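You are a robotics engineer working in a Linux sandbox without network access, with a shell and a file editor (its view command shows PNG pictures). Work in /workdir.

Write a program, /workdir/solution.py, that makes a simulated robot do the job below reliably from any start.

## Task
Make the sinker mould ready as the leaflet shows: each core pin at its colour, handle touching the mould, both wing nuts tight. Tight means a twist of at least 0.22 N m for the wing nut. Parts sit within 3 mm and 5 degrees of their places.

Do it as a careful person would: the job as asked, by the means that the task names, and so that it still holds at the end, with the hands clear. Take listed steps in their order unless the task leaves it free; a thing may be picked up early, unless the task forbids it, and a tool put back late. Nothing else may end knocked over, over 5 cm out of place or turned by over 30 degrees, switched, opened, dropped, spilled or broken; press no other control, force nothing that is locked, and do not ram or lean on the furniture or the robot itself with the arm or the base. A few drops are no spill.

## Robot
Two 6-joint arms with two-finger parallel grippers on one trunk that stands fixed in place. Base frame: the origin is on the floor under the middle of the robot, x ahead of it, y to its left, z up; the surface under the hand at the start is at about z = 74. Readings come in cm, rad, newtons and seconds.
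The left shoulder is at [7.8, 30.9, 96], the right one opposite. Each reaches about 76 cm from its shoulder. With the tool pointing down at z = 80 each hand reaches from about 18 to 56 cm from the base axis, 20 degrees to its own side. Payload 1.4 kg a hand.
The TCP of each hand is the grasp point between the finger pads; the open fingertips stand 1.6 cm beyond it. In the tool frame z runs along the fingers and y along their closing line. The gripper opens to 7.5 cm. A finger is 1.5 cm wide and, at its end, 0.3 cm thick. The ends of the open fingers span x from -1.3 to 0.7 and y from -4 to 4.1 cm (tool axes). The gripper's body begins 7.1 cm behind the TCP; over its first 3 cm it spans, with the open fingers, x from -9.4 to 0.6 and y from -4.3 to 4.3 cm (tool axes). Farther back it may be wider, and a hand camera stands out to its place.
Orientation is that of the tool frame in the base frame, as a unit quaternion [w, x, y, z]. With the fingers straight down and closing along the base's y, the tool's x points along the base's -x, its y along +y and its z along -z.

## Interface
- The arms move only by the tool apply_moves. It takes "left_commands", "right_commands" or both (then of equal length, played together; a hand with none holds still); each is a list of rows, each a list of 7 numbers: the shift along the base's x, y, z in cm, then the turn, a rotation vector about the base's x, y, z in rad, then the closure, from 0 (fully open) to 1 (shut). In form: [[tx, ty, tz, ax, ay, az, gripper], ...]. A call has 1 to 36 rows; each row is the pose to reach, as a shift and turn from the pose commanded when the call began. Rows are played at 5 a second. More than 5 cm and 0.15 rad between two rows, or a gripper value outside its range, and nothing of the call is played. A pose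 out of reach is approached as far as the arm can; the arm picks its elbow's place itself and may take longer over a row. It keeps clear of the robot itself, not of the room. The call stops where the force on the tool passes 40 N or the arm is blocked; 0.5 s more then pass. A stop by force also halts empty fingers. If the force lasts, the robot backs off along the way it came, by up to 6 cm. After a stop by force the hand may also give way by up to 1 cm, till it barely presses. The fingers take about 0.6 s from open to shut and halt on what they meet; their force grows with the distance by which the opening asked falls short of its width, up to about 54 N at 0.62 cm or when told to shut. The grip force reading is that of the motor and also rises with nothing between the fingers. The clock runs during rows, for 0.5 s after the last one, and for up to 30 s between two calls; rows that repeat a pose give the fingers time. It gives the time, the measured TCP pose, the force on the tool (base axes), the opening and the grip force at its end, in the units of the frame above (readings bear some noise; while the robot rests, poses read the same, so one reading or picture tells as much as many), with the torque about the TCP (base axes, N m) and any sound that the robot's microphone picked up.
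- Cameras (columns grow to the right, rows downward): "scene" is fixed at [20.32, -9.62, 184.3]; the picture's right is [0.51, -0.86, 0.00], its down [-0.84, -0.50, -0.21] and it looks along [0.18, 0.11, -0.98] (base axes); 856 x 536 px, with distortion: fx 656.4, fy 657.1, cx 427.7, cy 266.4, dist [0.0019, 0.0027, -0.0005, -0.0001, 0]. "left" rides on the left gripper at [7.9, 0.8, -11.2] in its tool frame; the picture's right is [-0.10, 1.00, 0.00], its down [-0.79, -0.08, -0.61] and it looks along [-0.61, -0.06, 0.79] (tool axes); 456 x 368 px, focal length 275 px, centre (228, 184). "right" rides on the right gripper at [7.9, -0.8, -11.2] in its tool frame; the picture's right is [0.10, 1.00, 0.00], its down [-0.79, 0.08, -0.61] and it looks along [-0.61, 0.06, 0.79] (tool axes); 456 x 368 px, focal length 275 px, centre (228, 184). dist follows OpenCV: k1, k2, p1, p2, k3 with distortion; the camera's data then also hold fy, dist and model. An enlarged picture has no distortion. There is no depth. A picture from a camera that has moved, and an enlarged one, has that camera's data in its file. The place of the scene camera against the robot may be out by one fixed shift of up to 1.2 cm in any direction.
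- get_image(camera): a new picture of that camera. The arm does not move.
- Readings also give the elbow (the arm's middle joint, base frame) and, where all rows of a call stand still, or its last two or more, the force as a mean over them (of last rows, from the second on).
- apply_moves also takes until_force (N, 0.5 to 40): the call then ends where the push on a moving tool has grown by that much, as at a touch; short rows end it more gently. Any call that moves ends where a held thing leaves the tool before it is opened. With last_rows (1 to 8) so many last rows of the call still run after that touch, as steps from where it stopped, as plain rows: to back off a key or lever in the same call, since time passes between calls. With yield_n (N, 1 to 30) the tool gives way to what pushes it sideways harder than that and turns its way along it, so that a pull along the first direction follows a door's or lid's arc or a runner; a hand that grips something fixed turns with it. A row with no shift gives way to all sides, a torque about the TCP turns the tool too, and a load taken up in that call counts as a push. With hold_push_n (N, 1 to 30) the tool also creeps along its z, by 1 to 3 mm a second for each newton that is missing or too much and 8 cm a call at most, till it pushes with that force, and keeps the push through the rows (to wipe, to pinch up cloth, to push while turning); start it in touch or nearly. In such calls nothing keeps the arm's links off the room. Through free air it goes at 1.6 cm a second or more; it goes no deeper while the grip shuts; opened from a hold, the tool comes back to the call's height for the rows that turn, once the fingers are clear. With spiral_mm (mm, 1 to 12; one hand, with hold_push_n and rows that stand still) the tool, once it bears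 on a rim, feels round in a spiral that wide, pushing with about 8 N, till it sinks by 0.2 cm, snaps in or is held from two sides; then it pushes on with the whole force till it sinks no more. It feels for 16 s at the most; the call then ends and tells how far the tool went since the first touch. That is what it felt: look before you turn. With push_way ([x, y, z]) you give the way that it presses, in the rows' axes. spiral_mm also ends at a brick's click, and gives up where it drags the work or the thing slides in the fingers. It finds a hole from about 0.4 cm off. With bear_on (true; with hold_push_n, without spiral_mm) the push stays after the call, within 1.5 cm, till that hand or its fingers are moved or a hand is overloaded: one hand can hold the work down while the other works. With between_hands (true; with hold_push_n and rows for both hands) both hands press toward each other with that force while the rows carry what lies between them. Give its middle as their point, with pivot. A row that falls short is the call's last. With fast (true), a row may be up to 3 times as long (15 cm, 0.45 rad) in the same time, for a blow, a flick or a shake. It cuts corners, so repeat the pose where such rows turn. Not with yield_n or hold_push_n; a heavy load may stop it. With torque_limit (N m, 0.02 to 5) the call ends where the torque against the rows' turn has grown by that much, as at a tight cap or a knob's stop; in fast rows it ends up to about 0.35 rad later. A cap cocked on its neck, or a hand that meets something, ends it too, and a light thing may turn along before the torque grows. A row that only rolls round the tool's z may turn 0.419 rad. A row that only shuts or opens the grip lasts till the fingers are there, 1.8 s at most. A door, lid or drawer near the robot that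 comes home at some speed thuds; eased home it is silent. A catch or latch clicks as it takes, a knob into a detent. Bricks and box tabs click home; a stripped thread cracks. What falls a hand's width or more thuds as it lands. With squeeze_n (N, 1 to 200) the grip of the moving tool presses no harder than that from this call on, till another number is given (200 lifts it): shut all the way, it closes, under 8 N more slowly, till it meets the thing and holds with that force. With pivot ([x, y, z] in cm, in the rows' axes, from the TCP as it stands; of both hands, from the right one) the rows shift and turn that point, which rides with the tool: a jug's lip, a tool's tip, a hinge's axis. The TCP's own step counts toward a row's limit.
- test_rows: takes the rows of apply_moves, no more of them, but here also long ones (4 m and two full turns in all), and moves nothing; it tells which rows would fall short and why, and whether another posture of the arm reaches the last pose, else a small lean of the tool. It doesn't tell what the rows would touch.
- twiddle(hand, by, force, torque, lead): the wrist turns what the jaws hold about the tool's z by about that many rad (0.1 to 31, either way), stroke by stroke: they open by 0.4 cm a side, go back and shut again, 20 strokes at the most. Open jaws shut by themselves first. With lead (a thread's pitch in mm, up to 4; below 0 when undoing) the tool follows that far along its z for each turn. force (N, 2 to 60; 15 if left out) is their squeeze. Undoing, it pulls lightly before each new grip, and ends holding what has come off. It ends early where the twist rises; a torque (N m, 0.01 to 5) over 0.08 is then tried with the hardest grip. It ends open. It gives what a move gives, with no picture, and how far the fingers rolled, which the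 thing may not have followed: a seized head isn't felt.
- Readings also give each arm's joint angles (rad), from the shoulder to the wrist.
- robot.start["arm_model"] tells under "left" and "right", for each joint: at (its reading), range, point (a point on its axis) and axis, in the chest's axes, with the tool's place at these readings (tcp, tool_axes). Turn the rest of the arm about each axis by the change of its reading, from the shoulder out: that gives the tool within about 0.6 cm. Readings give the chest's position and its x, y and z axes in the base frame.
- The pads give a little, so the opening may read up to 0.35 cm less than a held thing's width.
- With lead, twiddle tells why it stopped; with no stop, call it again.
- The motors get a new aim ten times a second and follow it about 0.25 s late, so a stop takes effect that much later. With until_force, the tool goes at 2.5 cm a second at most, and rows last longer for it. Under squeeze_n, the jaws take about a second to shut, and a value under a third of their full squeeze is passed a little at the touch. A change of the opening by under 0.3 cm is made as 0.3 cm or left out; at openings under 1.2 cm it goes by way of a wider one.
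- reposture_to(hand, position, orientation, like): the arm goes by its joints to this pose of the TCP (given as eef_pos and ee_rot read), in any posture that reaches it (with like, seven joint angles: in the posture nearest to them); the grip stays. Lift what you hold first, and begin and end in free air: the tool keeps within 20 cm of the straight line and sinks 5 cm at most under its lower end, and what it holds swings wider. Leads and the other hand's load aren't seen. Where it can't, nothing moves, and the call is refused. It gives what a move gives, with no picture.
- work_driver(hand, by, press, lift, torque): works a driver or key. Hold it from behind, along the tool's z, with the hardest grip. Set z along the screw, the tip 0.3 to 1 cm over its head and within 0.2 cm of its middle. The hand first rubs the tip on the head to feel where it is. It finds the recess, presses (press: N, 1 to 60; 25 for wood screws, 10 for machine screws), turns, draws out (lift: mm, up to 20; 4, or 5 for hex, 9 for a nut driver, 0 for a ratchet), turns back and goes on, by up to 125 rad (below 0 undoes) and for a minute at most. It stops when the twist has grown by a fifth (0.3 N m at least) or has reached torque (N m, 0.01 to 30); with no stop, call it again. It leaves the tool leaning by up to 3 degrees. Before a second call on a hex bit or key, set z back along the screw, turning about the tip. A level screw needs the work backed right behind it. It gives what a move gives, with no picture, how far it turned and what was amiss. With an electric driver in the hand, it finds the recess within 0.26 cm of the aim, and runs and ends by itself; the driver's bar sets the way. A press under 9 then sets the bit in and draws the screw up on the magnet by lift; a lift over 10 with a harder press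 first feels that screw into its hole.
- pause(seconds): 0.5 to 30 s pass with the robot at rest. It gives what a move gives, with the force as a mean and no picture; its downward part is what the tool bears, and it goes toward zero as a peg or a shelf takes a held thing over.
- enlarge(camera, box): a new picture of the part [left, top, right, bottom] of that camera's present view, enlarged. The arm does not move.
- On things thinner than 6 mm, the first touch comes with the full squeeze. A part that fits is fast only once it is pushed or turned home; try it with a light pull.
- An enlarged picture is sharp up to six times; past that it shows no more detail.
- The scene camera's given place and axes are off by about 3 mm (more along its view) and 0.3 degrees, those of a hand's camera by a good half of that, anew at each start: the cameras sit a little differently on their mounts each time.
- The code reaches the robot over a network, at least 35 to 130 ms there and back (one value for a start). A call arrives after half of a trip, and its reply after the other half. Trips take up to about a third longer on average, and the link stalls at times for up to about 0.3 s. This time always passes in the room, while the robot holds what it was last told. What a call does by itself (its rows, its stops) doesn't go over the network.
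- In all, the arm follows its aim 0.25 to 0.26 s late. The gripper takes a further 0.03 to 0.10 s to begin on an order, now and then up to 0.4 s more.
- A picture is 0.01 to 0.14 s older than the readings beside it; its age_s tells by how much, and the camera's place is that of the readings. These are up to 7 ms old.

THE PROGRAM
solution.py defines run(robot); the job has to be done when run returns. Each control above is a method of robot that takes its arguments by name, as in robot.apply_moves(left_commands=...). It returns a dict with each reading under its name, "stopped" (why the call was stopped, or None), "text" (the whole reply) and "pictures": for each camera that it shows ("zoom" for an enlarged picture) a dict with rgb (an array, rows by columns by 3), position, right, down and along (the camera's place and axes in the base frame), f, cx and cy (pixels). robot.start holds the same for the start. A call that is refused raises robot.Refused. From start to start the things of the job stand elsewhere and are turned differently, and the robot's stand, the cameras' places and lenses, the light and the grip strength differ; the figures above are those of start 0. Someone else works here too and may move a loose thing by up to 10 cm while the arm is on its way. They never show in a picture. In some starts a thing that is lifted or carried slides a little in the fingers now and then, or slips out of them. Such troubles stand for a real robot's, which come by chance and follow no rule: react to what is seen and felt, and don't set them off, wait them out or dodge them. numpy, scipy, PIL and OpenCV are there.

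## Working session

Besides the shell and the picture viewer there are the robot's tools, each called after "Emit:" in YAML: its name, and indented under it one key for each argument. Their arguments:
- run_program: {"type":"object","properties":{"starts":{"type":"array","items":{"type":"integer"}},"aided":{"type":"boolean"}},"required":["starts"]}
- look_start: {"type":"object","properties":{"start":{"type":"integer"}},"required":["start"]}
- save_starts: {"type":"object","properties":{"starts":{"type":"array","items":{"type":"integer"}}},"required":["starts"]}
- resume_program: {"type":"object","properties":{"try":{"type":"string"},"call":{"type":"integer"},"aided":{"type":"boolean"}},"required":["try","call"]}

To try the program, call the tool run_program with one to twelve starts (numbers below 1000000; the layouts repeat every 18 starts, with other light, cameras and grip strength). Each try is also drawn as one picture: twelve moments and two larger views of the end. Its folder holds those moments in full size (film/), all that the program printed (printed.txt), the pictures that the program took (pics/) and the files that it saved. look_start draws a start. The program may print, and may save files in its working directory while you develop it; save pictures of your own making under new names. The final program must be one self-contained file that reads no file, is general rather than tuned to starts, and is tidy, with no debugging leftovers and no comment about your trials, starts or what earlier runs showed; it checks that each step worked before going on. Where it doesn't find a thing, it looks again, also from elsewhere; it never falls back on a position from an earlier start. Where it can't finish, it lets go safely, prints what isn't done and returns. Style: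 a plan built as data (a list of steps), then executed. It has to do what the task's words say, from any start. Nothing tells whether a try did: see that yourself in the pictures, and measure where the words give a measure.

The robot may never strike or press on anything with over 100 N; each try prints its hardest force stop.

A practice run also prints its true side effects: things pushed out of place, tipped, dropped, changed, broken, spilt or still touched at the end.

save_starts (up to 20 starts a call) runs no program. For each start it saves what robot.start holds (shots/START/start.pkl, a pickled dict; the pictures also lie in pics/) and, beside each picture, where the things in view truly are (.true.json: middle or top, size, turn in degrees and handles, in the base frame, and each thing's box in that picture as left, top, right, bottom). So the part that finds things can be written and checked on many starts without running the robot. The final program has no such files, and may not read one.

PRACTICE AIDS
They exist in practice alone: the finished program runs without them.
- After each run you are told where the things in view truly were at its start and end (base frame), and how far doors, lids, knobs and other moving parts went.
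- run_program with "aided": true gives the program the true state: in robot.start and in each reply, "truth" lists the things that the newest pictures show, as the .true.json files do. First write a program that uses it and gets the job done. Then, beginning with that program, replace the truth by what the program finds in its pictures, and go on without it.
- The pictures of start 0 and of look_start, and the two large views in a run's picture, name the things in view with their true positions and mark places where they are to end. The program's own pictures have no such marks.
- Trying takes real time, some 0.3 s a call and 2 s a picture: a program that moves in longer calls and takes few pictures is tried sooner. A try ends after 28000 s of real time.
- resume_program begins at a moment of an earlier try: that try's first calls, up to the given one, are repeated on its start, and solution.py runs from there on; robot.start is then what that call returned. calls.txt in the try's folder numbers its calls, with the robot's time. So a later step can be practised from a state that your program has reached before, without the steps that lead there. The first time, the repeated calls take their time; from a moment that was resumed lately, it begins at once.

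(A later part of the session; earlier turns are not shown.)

```bash
cd /workdir/dev; W=200 N=45 ./L 029_start12 1004 1400
```

```text
[1004 674s] < miss washer [ 0.01  0.   -0.08][ 0.5  0.6 -0. ] [([11.4, -0.7, 1.6], 0, 195)] 
[1004 674s] CHECKPOINT before left nut tight
[1006 674s] < miss washer [ 0.01  0.03 -0.01][-0.4 -0.  -0. ] [([-11.4, -0.5, 1.6], 0, 224)] 
[1008 675s] < miss nut [0. 0. 0.][0. 0. 0.] [([-11.4, -0.5, 3.5], 0, 225)] 
[1016 681s] < take_hub left 66 deg lean 39 w 1.55 z 2.56 yaw 44 [([-11.4, -0.5, 3.5], 0, 224)] 
[1017 684s] < turn_nut False T [0.06 0.2  0.08]  
[1033 692s] < take_hub left 150 deg lean 39 w 1.55 z 2.54 yaw 160 [([-11.4, -0.5, 3.5], 0, 159)] 
[1034 698s] < turn_nut False T [0.15 0.16 0.09]  
[1046 704s] < take_hub left 36 deg lean 39 w 1.54 z 2.49 yaw 9 [([-11.4, -0.5, 3.4], 0, 9)] 
[1047 706s] < turn_nut False T [0.04 0.25 0.11]  
[1059 713s] < take_hub left 150 deg lean 41 w 1.55 z 2.48 yaw 155 [([-11.4, -0.5, 3.4], 0, -26)] 
[1060 718s] < turn_nut False T [0.16 0.11 0.03]  
[1071 724s] < take_hub left 30 deg lean 39 w 1.55 z 2.43 yaw 6 [([-11.4, -0.5, 3.4], 0, 186)] 
[1072 725s] < turn_nut False T [0.06 0.48 0.03]  
[1084 731s] < take_hub left 150 deg lean 41 w 1.55 z 2.41 yaw 158 [([-11.4, -0.5, 3.4], 0, 158)] 
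[1085 738s] < turn_nut False T [0.18 0.34 0.05]  
[1097 744s] < take_hub left 30 deg lean 41 w 1.55 z 2.37 yaw 8 [([-11.4, -0.5, 3.3], 0, 8)] 
[1098 747s] < turn_nut False T [0.09 0.19 0.04]  
[1111 754s] < take_hub left 150 deg lean 42 w 1.55 z 2.35 yaw 160 [([-11.4, -0.5, 3.3], 0, -21)] 
[1112 760s] < turn_nut False T [ 0.04 -0.02  0.09]  
[1123 765s] < take_hub left 36 deg lean 40 w 1.53 z 2.30 yaw 10 [([-11.4, -0.5, 3.2], 0, 190)] 
[1124 768s] < turn_nut False T [0.04 0.07 0.1 ]  
[1136 775s] < take_hub left 150 deg lean 40 w 1.55 z 2.28 yaw 156 [([-11.4, -0.5, 3.2], 0, 155)] 
[1137 781s] < turn_nut False T [0.07 0.13 0.1 ]  
[1147 786s] < take_hub left 30 deg lean 40 w 1.54 z 2.24 yaw 7 [([-11.4, -0.5, 3.2], 0, 7)] 
[1148 788s] < turn_nut False T [0.15 0.17 0.09]  
[1159 794s] < take_hub left 150 deg lean 40 w 1.55 z 2.13 yaw 158 [([-11.4, -0.5, 3.2], 0, -22)] 
[1160 800s] < turn_nut False T [0.19 0.24 0.06]  
[1172 806s] < take_hub left 30 deg lean 39 w 1.55 z 2.13 yaw 9 [([-11.4, -0.5, 3.1], 0, 189)] 
[1173 808s] < turn_nut False T [0.04 0.23 0.12]  
[1185 815s] < take_hub left 150 deg lean 41 w 1.55 z 2.23 yaw 161 [([-11.4, -0.5, 3.1], 0, 161)] 
[1186 820s] < turn_nut False T [ 0.02 -0.02  0.11]  
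[1197 826s] < take_hub left 36 deg lean 40 w 1.53 z 2.15 yaw 11 [([-11.4, -0.5, 3.1], 0, 11)] 
[1198 828s] < turn_nut False T [0.02 0.11 0.08]  
[1216 837s] < take_hub left 150 deg lean 41 w 1.55 z 2.19 yaw 157 [([-11.4, -0.5, 3.0], 0, -24)] 
[1217 845s] < turn_nut False T [0.07 0.19 0.07]  
[1230 851s] < take_hub left 30 deg lean 39 w 1.54 z 2.10 yaw 7 [([-11.4, -0.5, 3.0], 0, 187)] 
[1231 853s] < turn_nut False T [0.05 0.29 0.01]  
[1243 860s] < take_hub left 150 deg lean 39 w 1.55 z 2.09 yaw 159 [([-11.4, -0.5, 3.0], 0, 158)] 
[1244 867s] < turn_nut False T [0.1  0.29 0.06]  
[1255 872s] < take_hub left 30 deg lean 40 w 1.55 z 2.02 yaw 9 [([-11.4, -0.5, 2.9], 0, 10)] 
[1256 876s] < turn_nut False T [ 0.06 -0.02  0.09]  
[1267 882s] < take_hub left 150 deg lean 40 w 1.55 z 1.99 yaw 161 [([-11.4, -0.5, 2.9], 0, -19)] 
[1268 889s] < turn_nut False T [0.1  0.05 0.07]  
[1279 895s] < take_hub left 36 deg lean 40 w 1.54 z 1.94 yaw 11 [([-11.4, -0.5, 2.9], 0, 191)] 
```

```bash
cd /workdir/dev; W=150 N=50 ./L 029_start12 1400 1760 'sight|fix|turn_nut'; echo; W=150 N=40 ./L 029_start12 4180 4460 'sight|fix|turn_nut F'
```

```text
[1402 999s] < take_hub left 36 deg lean 39 w 1.55 z 1.80 yaw 15 [([-11.4, -0.5, 2.8], 0, 195)] 
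[1418 1011s] < take_hub left 36 deg lean 40 w 1.55 z 1.80 yaw 14 [([-11.4, -0.5, 2.8], 0, 194)] 
[1434 1024s] < take_hub left 36 deg lean 40 w 1.54 z 1.82 yaw 14 [([-11.4, -0.5, 2.8], 0, 193)] 
[1450 1036s] < take_hub left 36 deg lean 38 w 1.55 z 1.80 yaw 13 [([-11.4, -0.5, 2.8], 0, 193)] 
[1466 1047s] < take_hub left 36 deg lean 40 w 1.54 z 1.80 yaw 13 [([-11.4, -0.5, 2.8], 0, 192)] 
[1482 1060s] < take_hub left 36 deg lean 39 w 1.54 z 1.80 yaw 12 [([-11.4, -0.5, 2.8], 0, 192)] 
[1497 1072s] < take_hub left 36 deg lean 40 w 1.54 z 1.81 yaw 12 [([-11.4, -0.5, 2.8], 0, 191)] 
[1513 1086s] < take_hub left 36 deg lean 40 w 1.54 z 1.81 yaw 11 [([-11.4, -0.5, 2.8], 0, 191)] 
[1529 1101s] < take_hub left 36 deg lean 40 w 1.53 z 1.81 yaw 11 [([-11.4, -0.5, 2.8], 0, 190)] 
[1545 1116s] < take_hub left 36 deg lean 40 w 1.54 z 1.81 yaw 10 [([-11.4, -0.5, 2.8], 0, 190)] 
[1561 1128s] < take_hub left 36 deg lean 39 w 1.54 z 1.75 yaw 10 [([-11.4, -0.5, 2.8], 0, 189)] 
[1579 1141s] < take_hub left 30 deg lean 40 w 1.55 z 1.79 yaw 9 [([-11.4, -0.5, 2.8], 0, 189)] 
[1595 1153s] < take_hub left 30 deg lean 40 w 1.55 z 1.80 yaw 9 [([-11.4, -0.5, 2.8], 0, 189)] 
[1611 1167s] < take_hub left 30 deg lean 40 w 1.55 z 1.80 yaw 9 [([-11.4, -0.5, 2.8], 0, 188)] 
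[1627 1179s] < take_hub left 30 deg lean 40 w 1.54 z 1.80 yaw 8 [([-11.4, -0.5, 2.8], 0, 188)] 
[1643 1191s] < take_hub left 30 deg lean 38 w 1.54 z 1.81 yaw 8 [([-11.4, -0.5, 2.8], 0, 188)] 
[1659 1204s] < take_hub left 30 deg lean 40 w 1.54 z 1.81 yaw 8 [([-11.4, -0.5, 2.8], 0, 187)] 
[1675 1215s] < take_hub left 30 deg lean 40 w 1.54 z 1.80 yaw 7 [([-11.4, -0.5, 2.8], 0, 187)] 
[1691 1228s] < take_hub left 30 deg lean 40 w 1.54 z 1.81 yaw 7 [([-11.4, -0.5, 2.8], 0, 187)] 
[1707 1240s] < take_hub left 30 deg lean 40 w 1.54 z 1.80 yaw 7 [([-11.4, -0.5, 2.8], 0, 186)] 
[1724 1252s] < take_hub left 30 deg lean 41 w 1.53 z 1.81 yaw 6 [([-11.4, -0.5, 2.8], 0, 186)] 
[1729 1257s]   ! reposture_to stops so far: 1, the hardest at 40 N / stopped (left hand): the force on the tool passed its limit at 40 N (the readings
[1760 1270s] < take_hub left 30 deg lean 39 w 1.54 z 1.95 yaw 6 [([-11.4, -0.5, 2.8], 0, 186)] 

[4192 3139s] < take_hub left 150 deg lean 40 w 1.54 z 1.81 yaw 168 [([-11.4, -0.5, 2.8], 0, 167)] 
[4193 3141s]   ! apply_moves stops so far: 1, the hardest at 40 N / stopped in row 5 (left hand): the torque grew by the amount asked; the commanded p
[4193 3141s] < turn_nut True T [-0.01 -0.03  0.  ] [([11.4, -0.7, 3.5], 0, 222), ([-11.4, -0.5, 2.8], 0, 167)] 
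[4204 3148s] < take_hub left 12 deg lean 39 w 1.54 z 1.81 yaw 167 [([-11.4, -0.5, 2.8], 0, 167)] 
[4216 3159s] < take_hub left 150 deg lean 40 w 1.54 z 1.80 yaw 168 [([-11.4, -0.5, 2.8], 0, 167)] 
[4217 3161s]   ! apply_moves stops so far: 1, the hardest at 40 N / stopped in row 5 (left hand): the torque grew by the amount asked; the commanded p
[4217 3161s] < turn_nut True T [-0.07 -0.06 -0.04] [([11.4, -0.7, 3.5], 0, 222), ([-11.4, -0.5, 2.8], 0, 167)] 
[4221 3164s] left nut tight: the nut does not get tight
[4225 3165s] < recover None 
[4225 3165s] CHECKPOINT before left nut tight
[4227 3166s] < miss washer None [([-11.4, -0.5, 1.6], 0, 223)] 
[4230 3168s] < miss washer None [([-11.4, -0.5, 1.6], 0, 223)] 
[4233 3170s] < miss washer None [([-11.4, -0.5, 1.6], 0, 223)] 
[4236 3172s] < miss washer None [([-11.4, -0.5, 1.6], 0, 223)] 
[4238 3173s] < miss nut [0. 0. 0.][0. 0. 0.] [([-11.4, -0.5, 2.8], 0, 167)] 
[4245 3177s] < take_hub left 12 deg lean 34 w 1.53 z 1.80 yaw 167 [([-11.4, -0.5, 2.8], 0, 167)] 
[4257 3189s] < take_hub left 150 deg lean 34 w 1.55 z 1.80 yaw 168 [([-11.4, -0.5, 2.8], 0, 167)] 
[4258 3191s]   ! apply_moves stops so far: 1, the hardest at 40 N / stopped in row 4 (left hand): the torque grew by the amount asked; the commanded p
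[4258 3191s] < turn_nut True T [ 0.01 -0.09 -0.01] [([11.4, -0.7, 3.5], 0, 222), ([-11.4, -0.5, 2.8], 0, 167)] 
[4269 3199s] < take_hub left 12 deg lean 32 w 1.54 z 1.80 yaw 167 [([-11.4, -0.5, 2.8], 0, 167)] 
[4280 3209s] < take_hub left 150 deg lean 34 w 1.53 z 1.80 yaw 167 [([-11.4, -0.5, 2.8], 0, 167)] 
[4281 3212s]   ! apply_moves stops so far: 1, the hardest at 40 N / stopped in row 6 (left hand): the torque grew by the amount asked; the commanded p
[4281 3212s] < turn_nut True T [-0.09 -0.03  0.02] [([11.4, -0.7, 3.5], 0, 222), ([-11.4, -0.5, 2.8], 0, 167)] 
[4293 3221s] < take_hub left 12 deg lean 33 w 1.54 z 1.80 yaw 167 [([-11.4, -0.5, 2.8], 0, 167)] 
[4304 3232s] < take_hub left 150 deg lean 34 w 1.54 z 1.82 yaw 167 [([-11.4, -0.5, 2.8], 0, 167)] 
[4305 3234s]   ! apply_moves stops so far: 1, the hardest at 40 N / stopped in row 6 (left hand): the torque grew by the amount asked; the commanded p
[4305 3234s] < turn_nut True T [ 0.02 -0.05  0.14] [([11.4, -0.7, 3.5], 0, 222), ([-11.4, -0.5, 2.8], 0, 166)] 
[4316 3242s] < take_hub left 12 deg lean 33 w 1.54 z 1.81 yaw 167 [([-11.4, -0.5, 2.8], 0, 167)] 
[4330 3254s] < take_hub left 150 deg lean 32 w 1.53 z 1.80 yaw 167 [([-11.4, -0.5, 2.8], 0, 166)] 
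[4331 3256s]   ! apply_moves stops so far: 1, the hardest at 40 N / stopped in row 5 (left hand): the torque grew by the amount asked; the commanded p
[4331 3256s] < turn_nut True T [ 0.04 -0.02  0.07] [([11.4, -0.7, 3.5], 0, 222), ([-11.4, -0.5, 2.8], 0, 166)] 
[4342 3263s] < take_hub left 12 deg lean 32 w 1.54 z 1.80 yaw 167 [([-11.4, -0.5, 2.8], 0, 166)] 
[4355 3275s] < take_hub left 150 deg lean 34 w 1.53 z 1.80 yaw 167 [([-11.4, -0.5, 2.8], 0, 166)] 
[4356 3278s]   ! apply_moves stops so far: 1, the hardest at 40 N / stopped in row 6 (left hand): the torque grew by the amount asked; the commanded p
[4356 3278s] < turn_nut True T [-0.06 -0.06 -0.02] [([11.4, -0.7, 3.5], 0, 222), ([-11.4, -0.5, 2.8], 0, 166)] 
[4367 3285s] < take_hub left 12 deg lean 34 w 1.54 z 1.80 yaw 167 [([-11.4, -0.5, 2.8], 0, 166)] 
[4386 3301s] < take_hub left 150 deg lean 34 w 1.55 z 1.80 yaw 167 [([-11.4, -0.5, 2.8], 0, 166)] 
[4387 3302s]   ! apply_moves stops so far: 1, the hardest at 40 N / stopped in row 4 (left hand): the torque grew by the amount asked; the commanded p
[4387 3302s] < turn_nut True T [-0.02 -0.06 -0.31] [([11.4, -0.7, 3.5], 0, 222), ([-11.4, -0.5, 2.8], 0, 164)] 
[4399 3311s] < take_hub left 12 deg lean 33 w 1.53 z 1.81 yaw 164 [([-11.4, -0.5, 2.8], 0, 164)] 
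```

```bash
cd /workdir/dev; cat p50_cell.py
```

```text
# ---------------------------------------------------------------- arms and their calibration

LOWEST = np.radians([-100, -60, -70, -130, -80, -114])
HIGHEST = np.radians([100, 100, 80, -8, 80, 114])
STIFFNESS = vec(80, 80, 80, 10, 10, 10)
FRICTION = np.radians([0.9, 1.75, 1.0, 0.72, 0.85, 0.68])
PULSE_GAIN = vec(1.0, 0.9, 0.65, 0.62, 0.65, 0.61)
PULSE_SCATTER = np.radians([0.08, 0.15, 0.2, 0.12, 0.07, 0.08])
BACKLASH = np.radians([0.15, 0.04, 0, 0.08, 0.15, 0.18])
SAG = np.radians([0, 0.07, 0.2, 0.4, 0, 0])
WANDER = rad(0.06)
JAWS, HEAVY = 7.5, 0.2


class Trouble(Exception):
    """A step did not come off."""


class Stopped(Trouble):
    """The robot ended a move early."""


class Belief:
    """A Kalman filter over the errors of both arms and the places of the fixtures."""

    def __init__(self):
        self.x, self.P = np.zeros(0), np.zeros((0, 0))

    def add(self, values, sigma):
        n = len(self.x)
        self.x, self.P = np.r_[self.x, values], np.pad(self.P, (0, len(values)))
        self.P[n:, n:] = np.diag(np.square(sigma))
        return slice(n, len(self.x))

    def fade(self, part, keep, sigma):
        self.x[part] *= keep
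        self.P[part] *= keep
        self.P[:, part] *= keep
        self.loosen(part, sigma * math.sqrt(1 - keep ** 2))

    def loosen(self, part, sigma):
        self.P[part, part] += np.eye(part.stop - part.start) * np.square(sigma)

    def update(self, model, fitted):
        """model() gives where a thing should appear and how that moves with the state; fitted is where it did."""
        soften = np.linalg.inv(np.eye(6) + fitted.information @ spread_of(0.012, 0.04))
        H, pull, before = soften @ fitted.information, soften @ fitted.pull, self.x.copy()
        for _ in range(3):
            T, A = model()
            gain = self.P @ A.T @ np.linalg.inv(np.eye(6) + H @ A @ self.P @ A.T)
            self.x = before + gain @ (H @ (gap(fitted.T, T) + A @ (self.x - before)) + pull)
        P = self.P - gain @ H @ A @ self.P
        self.P = (P + P.T) / 2


def carried(offset):
    """Takes the nudge of a frame to that of a frame fixed to it at this offset."""
    A = np.eye(6)
    A[:3, 3:] = np.cross(np.eye(3), offset).T
    return A


def turned_by(R):
    return np.kron(np.eye(2), R[:3, :3])


class Arm:
    def __init__(self, robot, belief, hand):
        self.robot, self.belief, self.hand = robot, belief, hand
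        self.offset = belief.add(np.zeros(6), np.full(6, rad(2.2)))
        self.sag = belief.add(SAG, 0.4 * SAG + 1e-6)
        self.local = belief.add(np.zeros(6), np.full(6, WANDER))
        self.mount = belief.add(np.zeros(6), [0.18] * 3 + [rad(0.3)] * 3)
        self.closure, self.payload, self.slack = 0.0, 0.0, np.zeros(6)
        self.threshold, self.drag = np.array([FRICTION, FRICTION]), 0.7 * np.array([FRICTION, FRICTION])
        self.q = self.aim = None
        self.read(robot.start)
        picture = robot.start['pictures'][hand]
        U, _, V = np.linalg.svd(np.array([picture['right'], picture['down'], picture['along']]).T)
        self.lens = inv(forward(hand, self.q)[0]) @ frame(picture['position'], U @ V)

    # What the readings say.

    def read(self, reply):
        hand, s = self.hand, SIDE[self.hand]
        j, (w, x, y, z) = reply[hand + '_joint angles'], reply[hand + '_ee_rot']
        q = vec(-s * j[0], j[1], j[3] - math.pi / 2, j[4] - math.pi / 2, s * (j[5] - math.pi / 2), -s * j[6])
        T = frame(reply[hand + '_eef_pos'], Rotation.from_quat([x, y, z, w]).as_matrix())
        J, weight = jacobian(hand, q), 1 / np.repeat([0.005, 0.0008], 3) ** 2
        q = q + np.linalg.solve(J.T @ (J * weight[:, None]) + np.eye(6) / 0.0004 ** 2, J.T @ (weight * gap(T, forward(hand, q)[0])))
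        if self.q is not None:
            step = q - self.q
            self.slack = np.clip(self.slack - step, -BACKLASH, BACKLASH)
            self.belief.fade(self.local, math.exp(-math.sqrt(norm(step) / 0.2)), WANDER)
            self.belief.loosen(self.offset, rad(0.02) * math.sqrt(norm(step)))
        self.q, self.width, self.load = q, reply[hand + '_gripper_width'], gravity(hand, q, self.payload)
        self.force, self.torque, self.reply = vec(*reply[hand + '_force']), vec(*reply[hand + '_wrist_torque']), reply
        return reply

    def error(self, load=None):
        x = self.belief.x
        return x[self.offset] + x[self.sag] * (self.load if load is None else load) + x[self.local]

    def tool(self):
        """Where the tool truly is."""
        return forward(self.hand, self.q + self.error() + self.slack)[0]

    def joints_for(self, T):
        """The joint readings at which the tool truly is at T."""
        q = inverse(self.hand, T)[0]
        return q - self.error(gravity(self.hand, q, self.payload))

    def eye(self):
        """The camera in the tool frame."""
        return nudge(self.lens, self.belief.x[self.mount])

    def camera(self):
        return self.tool() @ self.eye()

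    def camera_slope(self):
        """The camera's frame, and its nudge for a change of the belief."""
        tool, A = self.tool(), np.zeros((6, len(self.belief.x)))
        camera = tool @ self.eye()
        J = carried(camera[:3, 3] - tool[:3, 3]) @ jacobian(self.hand, self.q + self.error())
        A[:, self.offset], A[:, self.sag], A[:, self.local], A[:, self.mount] = J, J * self.load, J, turned_by(tool)
        return camera, A

    # Pictures.

    def picture(self):
        self.wide = View(self.robot.get_image(camera=self.hand)['pictures'][self.hand], self.camera())
        return self.wide

    def zoom(self, at, size):
        """An enlarged picture that spans size cm round a point."""
        view = self.wide.moved(self.camera())
        half = view.size * np.clip(size * view.f / norm(at - view.camera[:3, 3]) / view.size[1], 1 / 6, 0.8) / 2
        middle = np.clip(view.project(at), half, view.size - half)
        reply = self.robot.enlarge(camera=self.hand, box=[int(round(v)) for v in (*(middle - half), *(middle + half))])
        return View(reply['pictures']['zoom'], self.camera())

    def gripper(self):
        return make_gripper(round(self.width, 2)), self.tool()

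    def check_mount(self, view):
        """Corrects the camera's place on the hand from where the fingers show."""
        shape, eye = self.gripper()[0], self.eye()
        view = view.moved(eye)

        def model():
            A = np.zeros((6, len(self.belief.x)))
            A[:, self.mount] = -carried(-eye[:3, 3])
            return eye @ inv(self.eye()), A

        A = model()[1]
        fitted = fit([view], shape, np.eye(4), A @ self.belief.P @ A.T + spread_of(0.02, 0.05), start=slide(view, shape, np.eye(4), 8)[0])
        if fitted.quality > 0.6:
            self.belief.update(model, fitted._replace(information=fitted.information / 4, pull=fitted.pull / 4))

    # Motion.

    def offset_for(self, force, torque=(0, 0, 0), q=None):
        """How far the joints are aimed past their places for the tool to exert a force (N) and a torque (N m)."""
        return jacobian(self.hand, self.q if q is None else q).T @ np.r_[np.asarray(force) / 100, torque] / STIFFNESS

    def holding(self, q):
        """The aim that leaves the joints at rest at q."""
        return q + self.offset_for(EZ * 9.81 * self.payload, q=q) if self.payload else q

    def order(self, control, **arguments):
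        try:
            return self.read(control(**arguments))
        except self.robot.Refused as refusal:
            raise Trouble('the robot refused a move: %s' % refusal) from None

    def resync(self):
        """Sets the robot's commanded pose, which can't be read, to a known one. The hand must be in free air."""
        aim = np.clip(self.holding(self.q), LOWEST, HIGHEST)
        T = forward(self.hand, aim)[0]
        x, y, z, w = Rotation.from_matrix(T[:3, :3]).as_quat()
        self.order(self.robot.reposture_to, hand=self.hand, position=T[:3, 3].tolist(), orientation=[w, x, y, z])
        self.aim = aim

    def aim_here(self):
        """Takes the strain off the joints."""
        self.play([self.holding(self.q)])

    def spaced(self, path, shift, turn):
        """The joint angles that follow the path's first, with more put between where a step is longer than so."""
        steps = []
        for a, b in zip(path, path[1:]):
            way = gap(forward(self.hand, b)[0], forward(self.hand, a)[0])
            n = int(max(norm(way[:3]) / shift, norm(way[3:]) / turn, abs(b - a).max() / turn)) + 1
            steps += [a + (b - a) * (i + 1) / n for i in range(n)]
        return steps

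    def play(self, aims, **options):
        """Plays joint aims as rows. After a stop the commanded pose is taken to be where the arm is."""
        aims = self.spaced([self.aim, *aims], *((4.5, 0.14) if options else (14, 0.42)))
        for first in range(0, len(aims), 36):
            origin, part = forward(self.hand, self.aim)[0], aims[first:first + 36]
            rows = [[*gap(forward(self.hand, aim)[0], origin).tolist(), float(self.closure)] for aim in part]
            reply = self.order(self.robot.apply_moves, **{self.hand + '_commands': rows}, fast=not options, **options)
            self.aim = self.q if reply['stopped'] else part[-1]
            if reply['stopped']:
                raise Stopped(reply['stopped'])

    def follow(self, path, free=True, **options):
        """Goes through joint angles, leading each joint by its friction, which it learns while it is free."""
        aims, last = [], self.q
        for q in path:
            pace = np.clip((q - last) / rad(0.25), -1, 1)
            way = (pace > 0).astype(int)
            aims.append(self.holding(q) + pace * self.drag[way, range(6)])
            last = q
        self.play(aims + [aims[-1]] * 2 + [self.holding(last)], **options)
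        if free:
            self.drag[way, range(6)] += 0.3 * pace * np.clip(last - self.q, -rad(0.6), rad(0.6))
            self.drag = np.clip(self.drag, 0, 1.5 * FRICTION)

    def line_to(self, T, pace=1.2, free=True):
        """A straight move of the tool."""
        start = self.tool()
        way = gap(T, start)
        n = int(max(norm(way[:3]) / pace, norm(way[3:]) / (0.05 * pace))) + 1
        self.follow([self.joints_for(nudge(start, way * (i + 1) / n)) for i in range(n)], free)

    def swing_to(self, *frames):
        """A move by the joints through these tool frames, slower with a heavy thing."""
        pace = 0.5 if self.payload > HEAVY else 1.0
        path = [self.q] + self.spaced([self.q] + [self.joints_for(T) for T in frames], 3.5 * pace, 0.13 * pace)
        self.follow(path[1:-1] + [0.3 * path[-2] + 0.7 * path[-1], path[-1]])

    def pulse(self, step):
        """Makes the joints slip by small steps, and learns how much of a push that takes."""
        before, moving, way = self.q, abs(step) > 1e-6, (step > 0).astype(int)
        push = np.sign(step) * (self.threshold[way, range(6)] + np.minimum(abs(step) / PULSE_GAIN, abs(step) + rad(0.8)))
        self.play([self.holding(before) + push * moving] * 2 + [self.holding(before + step)])
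        short = np.clip((step - (self.q - before)) * np.sign(step), -rad(0.4), rad(0.4))
        self.threshold[way, range(6)] += 0.35 * short * moving
        self.threshold = np.clip(self.threshold, 0.45 * FRICTION, 1.6 * FRICTION)

    def descent(self, point):
        """The way a point of the tool goes when the shoulder alone lowers the arm."""
        tool, axes = forward(self.hand, self.q + self.error())
        return unit(np.cross(axes[1][1], apply(tool, point) - axes[1][0]))

    def settle(self, T, point=(0, 0, 0), across=0.1, along=0.2, turn=1.5, way=EZ, tries=8):
        """Pulses till a point of the tool is where T puts it, within tolerances across and along a way (cm) and in
        its turn (degrees). Tells how many pulses that took."""
        scale = np.diag(1 / np.r_[across, across, along, np.ones(3) * np.radians(turn)])
        scale[:3, :3] = scale[:3, :3] @ turn_between(way, EZ * np.sign(way[2]))
        for attempt in range(tries + 1):
            tool = self.tool()
            miss = scale @ np.r_[apply(T, point) - apply(tool, point), gap(T, tool)[3:]]
            if max(norm(miss[:2]), abs(miss[2:]).max()) < 1 or attempt == tries:
                return attempt
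            J = scale @ carried(tool[:3, :3] @ vec(*point)) @ jacobian(self.hand, self.q + self.error())
            size, options = (J ** 2).sum(0), []
            for use in itertools.product((0, 1), repeat=6):
                K = J * use
                step = np.linalg.solve(K.T @ K + np.diag(0.002 * size + 100), K.T @ miss)
                scatter = size @ (use * (PULSE_SCATTER + 0.1 * abs(step)) ** 2)
                options.append((norm(miss - K @ step) ** 2 + scatter + 1e3 * (not any(use)), step))
            step = min(options, key=lambda option: option[0])[1]
            self.pulse(step + (np.sign(step) * BACKLASH + self.slack) * (abs(step) > 1e-6))

    def feel(self, force, sweep=0.0):
        """Bears down lightly (N), while the wrist wiggles round by up to sweep degrees."""
        base, push = self.holding(self.q), self.offset_for(-EZ * force)
        aims = [base + push * t + vec(0, self.drag[1, 1], 0, 0, 0, 0) for t in (0.3, 0.6, 1, 1)]
        for k in range(24 if sweep else 0):
            way = vec(0, 0, 0, math.cos(k * math.pi / 3), math.sin(k * math.pi / 3), 0)
            aims.append(aims[3] + way * rad(sweep) * min(1, k / 12, (24 - k) / 6) + np.clip(3 * way, -1, 1) * self.drag.mean(0))
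        self.play(aims + [aims[3]] * 2)

    def push(self, force, torque=(0, 0, 0)):
        """Builds up a force (N) and a torque (N m) with the tool."""
        base, push = self.holding(self.q), self.offset_for(force, torque)
        base = base + np.sign(push) * self.drag.mean(0) * (abs(push) > rad(0.1))
        self.play([base + push * t for t in (0.2, 0.4, 0.6, 0.8, 1, 1, 1)])

    def grip(self, width):
        self.closure = float(np.clip(1 - width / JAWS, 0, 1))
        self.play([self.aim] * 3)
```

```bash
cd /workdir/dev; cat common.py; cat tr.py; W=150 N=30 ./L 029_start12 1385 1470 'sight|fix|take_hub'; sed -n '1402,1404p' ../runs/029_start12/calls.txt | cut -c1-200
```

```text
import pickle,time,traceback
np.set_printoptions(precision=2,suppress=True,linewidth=170)
exec(open('/workdir/dev/dbg.py').read())
def stock(B,right=True):
    for a in B.arms.values(): a.resync();B.park(a)
    for h,F in(('right',(B.mould,B.clamp_board)),('left',(B.pin_board,))):
        a=B.arms[h];P=B.survey(a,SURVEY)
        for f in F:
            ok=B.locate(f,a,P);log(f.name,ok,f.T[:2,3],round(deg(yaw_of(f.T)),1));B.calibrate(a,f)
        if h=='right': B.labels=B.read_labels();B.stock_clamps()
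        else: B.calibrate(a,B.mould);B.stock_pins()
    B.hunt('dowel',2,B.pin_board.T[:3,3]);B.hunt('nut',2,B.clamp_board.T[:3,3])
    for p in B.parts:log(p.name,p.middle().round(1),round(deg(tilt_of(p.T))),round(deg(yaw_of(p.T))))
class Pk(pickle.Pickler):
    def persistent_id(s,o):
        if o is STATE.get('robot'):return 'robot'
        return CONST.get(id(o))
def consts():
    c={'MOULD':MOULD,'PB':PIN_BOARD,'CB':CLAMP_BOARD}
    for k,v in KINDS.items():c['k'+k]=v;c['s'+k]=v.shape
    return c
CONST={id(v):k for k,v in consts().items()}
def save(B,tag=''):
    STATE['robot']=B.robot;V=[(a,a.__dict__.pop('wide',0),a.__dict__.pop('views',0),a.__dict__.pop('reply')) for a in B.arms.values()]
    Pk(open(f"ck{STATE['calls']}.pkl",'wb')).dump((B.__dict__|{'arms':{h:a.__dict__ for h,a in B.arms.items()}},B.active and B.active.hand) if 0 else plain(B));log('CHECKPOINT',tag)
    for a,w,v,r in V:a.wide,a.views,a.reply=w,v,r
def plain(B):
    fx=list(B.fixtures)
    return dict(x=B.belief.x,P=B.belief.P,arms={h:{k:v for k,v in a.__dict__.items() if k not in('robot','belief')} for h,a in B.arms.items()},
      parts=[dict(p.__dict__,anchor=fx.index(p.anchor)) for p in B.parts],active=B.active and B.active.hand,holding=B.holding and B.parts.index(B.holding),
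      rest={k:v for k,v in B.__dict__.items() if k not in('robot','belief','arms','mould','pin_board','clamp_board','fixtures','parts','active','holding','done','plan')},calls=STATE['calls'],done={t:B.parts.index(p) for t,p in getattr(B,'done',{}).items()})
def load(robot,cls,f):
    class U(pickle.Unpickler):
        def persistent_load(s,k):return consts()[k]
    d=U(open(f,'rb')).load();st=robot.start;robot.start=pickle.load(open('/workdir/shots/0/start.pkl','rb'));B=cls(robot);robot.start=st
    B.belief.x,B.belief.P=d['x'],d['P'];STATE['calls']=d['calls']
    for h,a in B.arms.items():a.__dict__.update(d['arms'][h])
    for f in B.fixtures:f.found=True
    for q in d['parts']:
        p=Part.__new__(Part);p.__dict__.update(q);p.anchor=B.fixtures[q['anchor']];B.parts.append(p)
    B.active=B.arms.get(d['active']);B.holding=None if d['holding'] is None else B.parts[d['holding']];B.__dict__.update(d['rest']);B.done={t:B.parts[i] for t,i in d.get('done',{}).items()}
    B.mould.closed=any(p.name=='top' for p in B.done.values())
    return B
def tru(name,B=None,near=None):
    "true centre in the true mould frame"
    if not STATE['truth0']:return ''
    tr=STATE['truth'];m=([t for t in tr if t['name']=='sinker mould'] or [STATE['mould']])[0];M=flat(*m['centre'][:2],77,rad(m['yaw']))@frame((0,2.1,0))
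    return [(apply(inv(M),t['centre']).round(2).tolist(),t['tilt'],round(t['yaw']-m['yaw'])) for t in tr if name in t['name'] and norm(apply(inv(M),t['centre']))<16]
def mv(m): return m and f'{m.arm.hand} cost {m.cost:.1f} lean {deg(tilt_of(m.pick@FLIP)):.0f} w {m.width:.1f} open {m.opening:.1f} rel {m.release:.1f} goal lean {deg(tilt_of(m.goal@inv(inv(m.pick)@m.part)@FLIP)) if 0 else 0}'
def where(B,a): 
    T=inv(B.mould.T)@a.tool()@B.held;return f'{T[:3,3]} z-axis {T[:3,2]} F {a.force}'
"tr.py run from to name: readings and truth by call"
import pickle,sys,glob
R=pickle.load(open(glob.glob(f'/workdir/runs/{sys.argv[1]}*')[0]+'/rec.pkl','rb'));last=None
for i in range(int(sys.argv[2]),int(sys.argv[3])+1):
    n,k,r=R[i-1]
    if n!='apply_moves':continue
    h='right' if 'right_commands' in k else 'left';t=[(t['centre'],t['yaw'],t['tilt']) for t in r.get('truth') or [] if sys.argv[4] in t['name']]
    print(i,h[0],len(k[h+'_commands']),r[h+'_eef_pos'],r[h+'_gripper_width'],r[h+'_gripper_force'],r[h+'_force'],t if t!=last else '');last=t
[1387 991s] < turn_nut False T [0.16 0.17 0.18]  
[1403 1003s] < turn_nut False T [0.15 0.06 0.24]  
[1419 1016s] < turn_nut False T [ 0.   -0.28  0.31]  
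[1435 1028s] < turn_nut False T [0.1  0.23 0.13]  
[1451 1039s] < turn_nut False T [0.05 0.22 0.14]  
[1467 1051s] < turn_nut False T [0.06 0.07 0.14]  
1402 1811.7 s apply_moves
1403 1816.2 s apply_moves
1404 1817.0 s apply_moves
```

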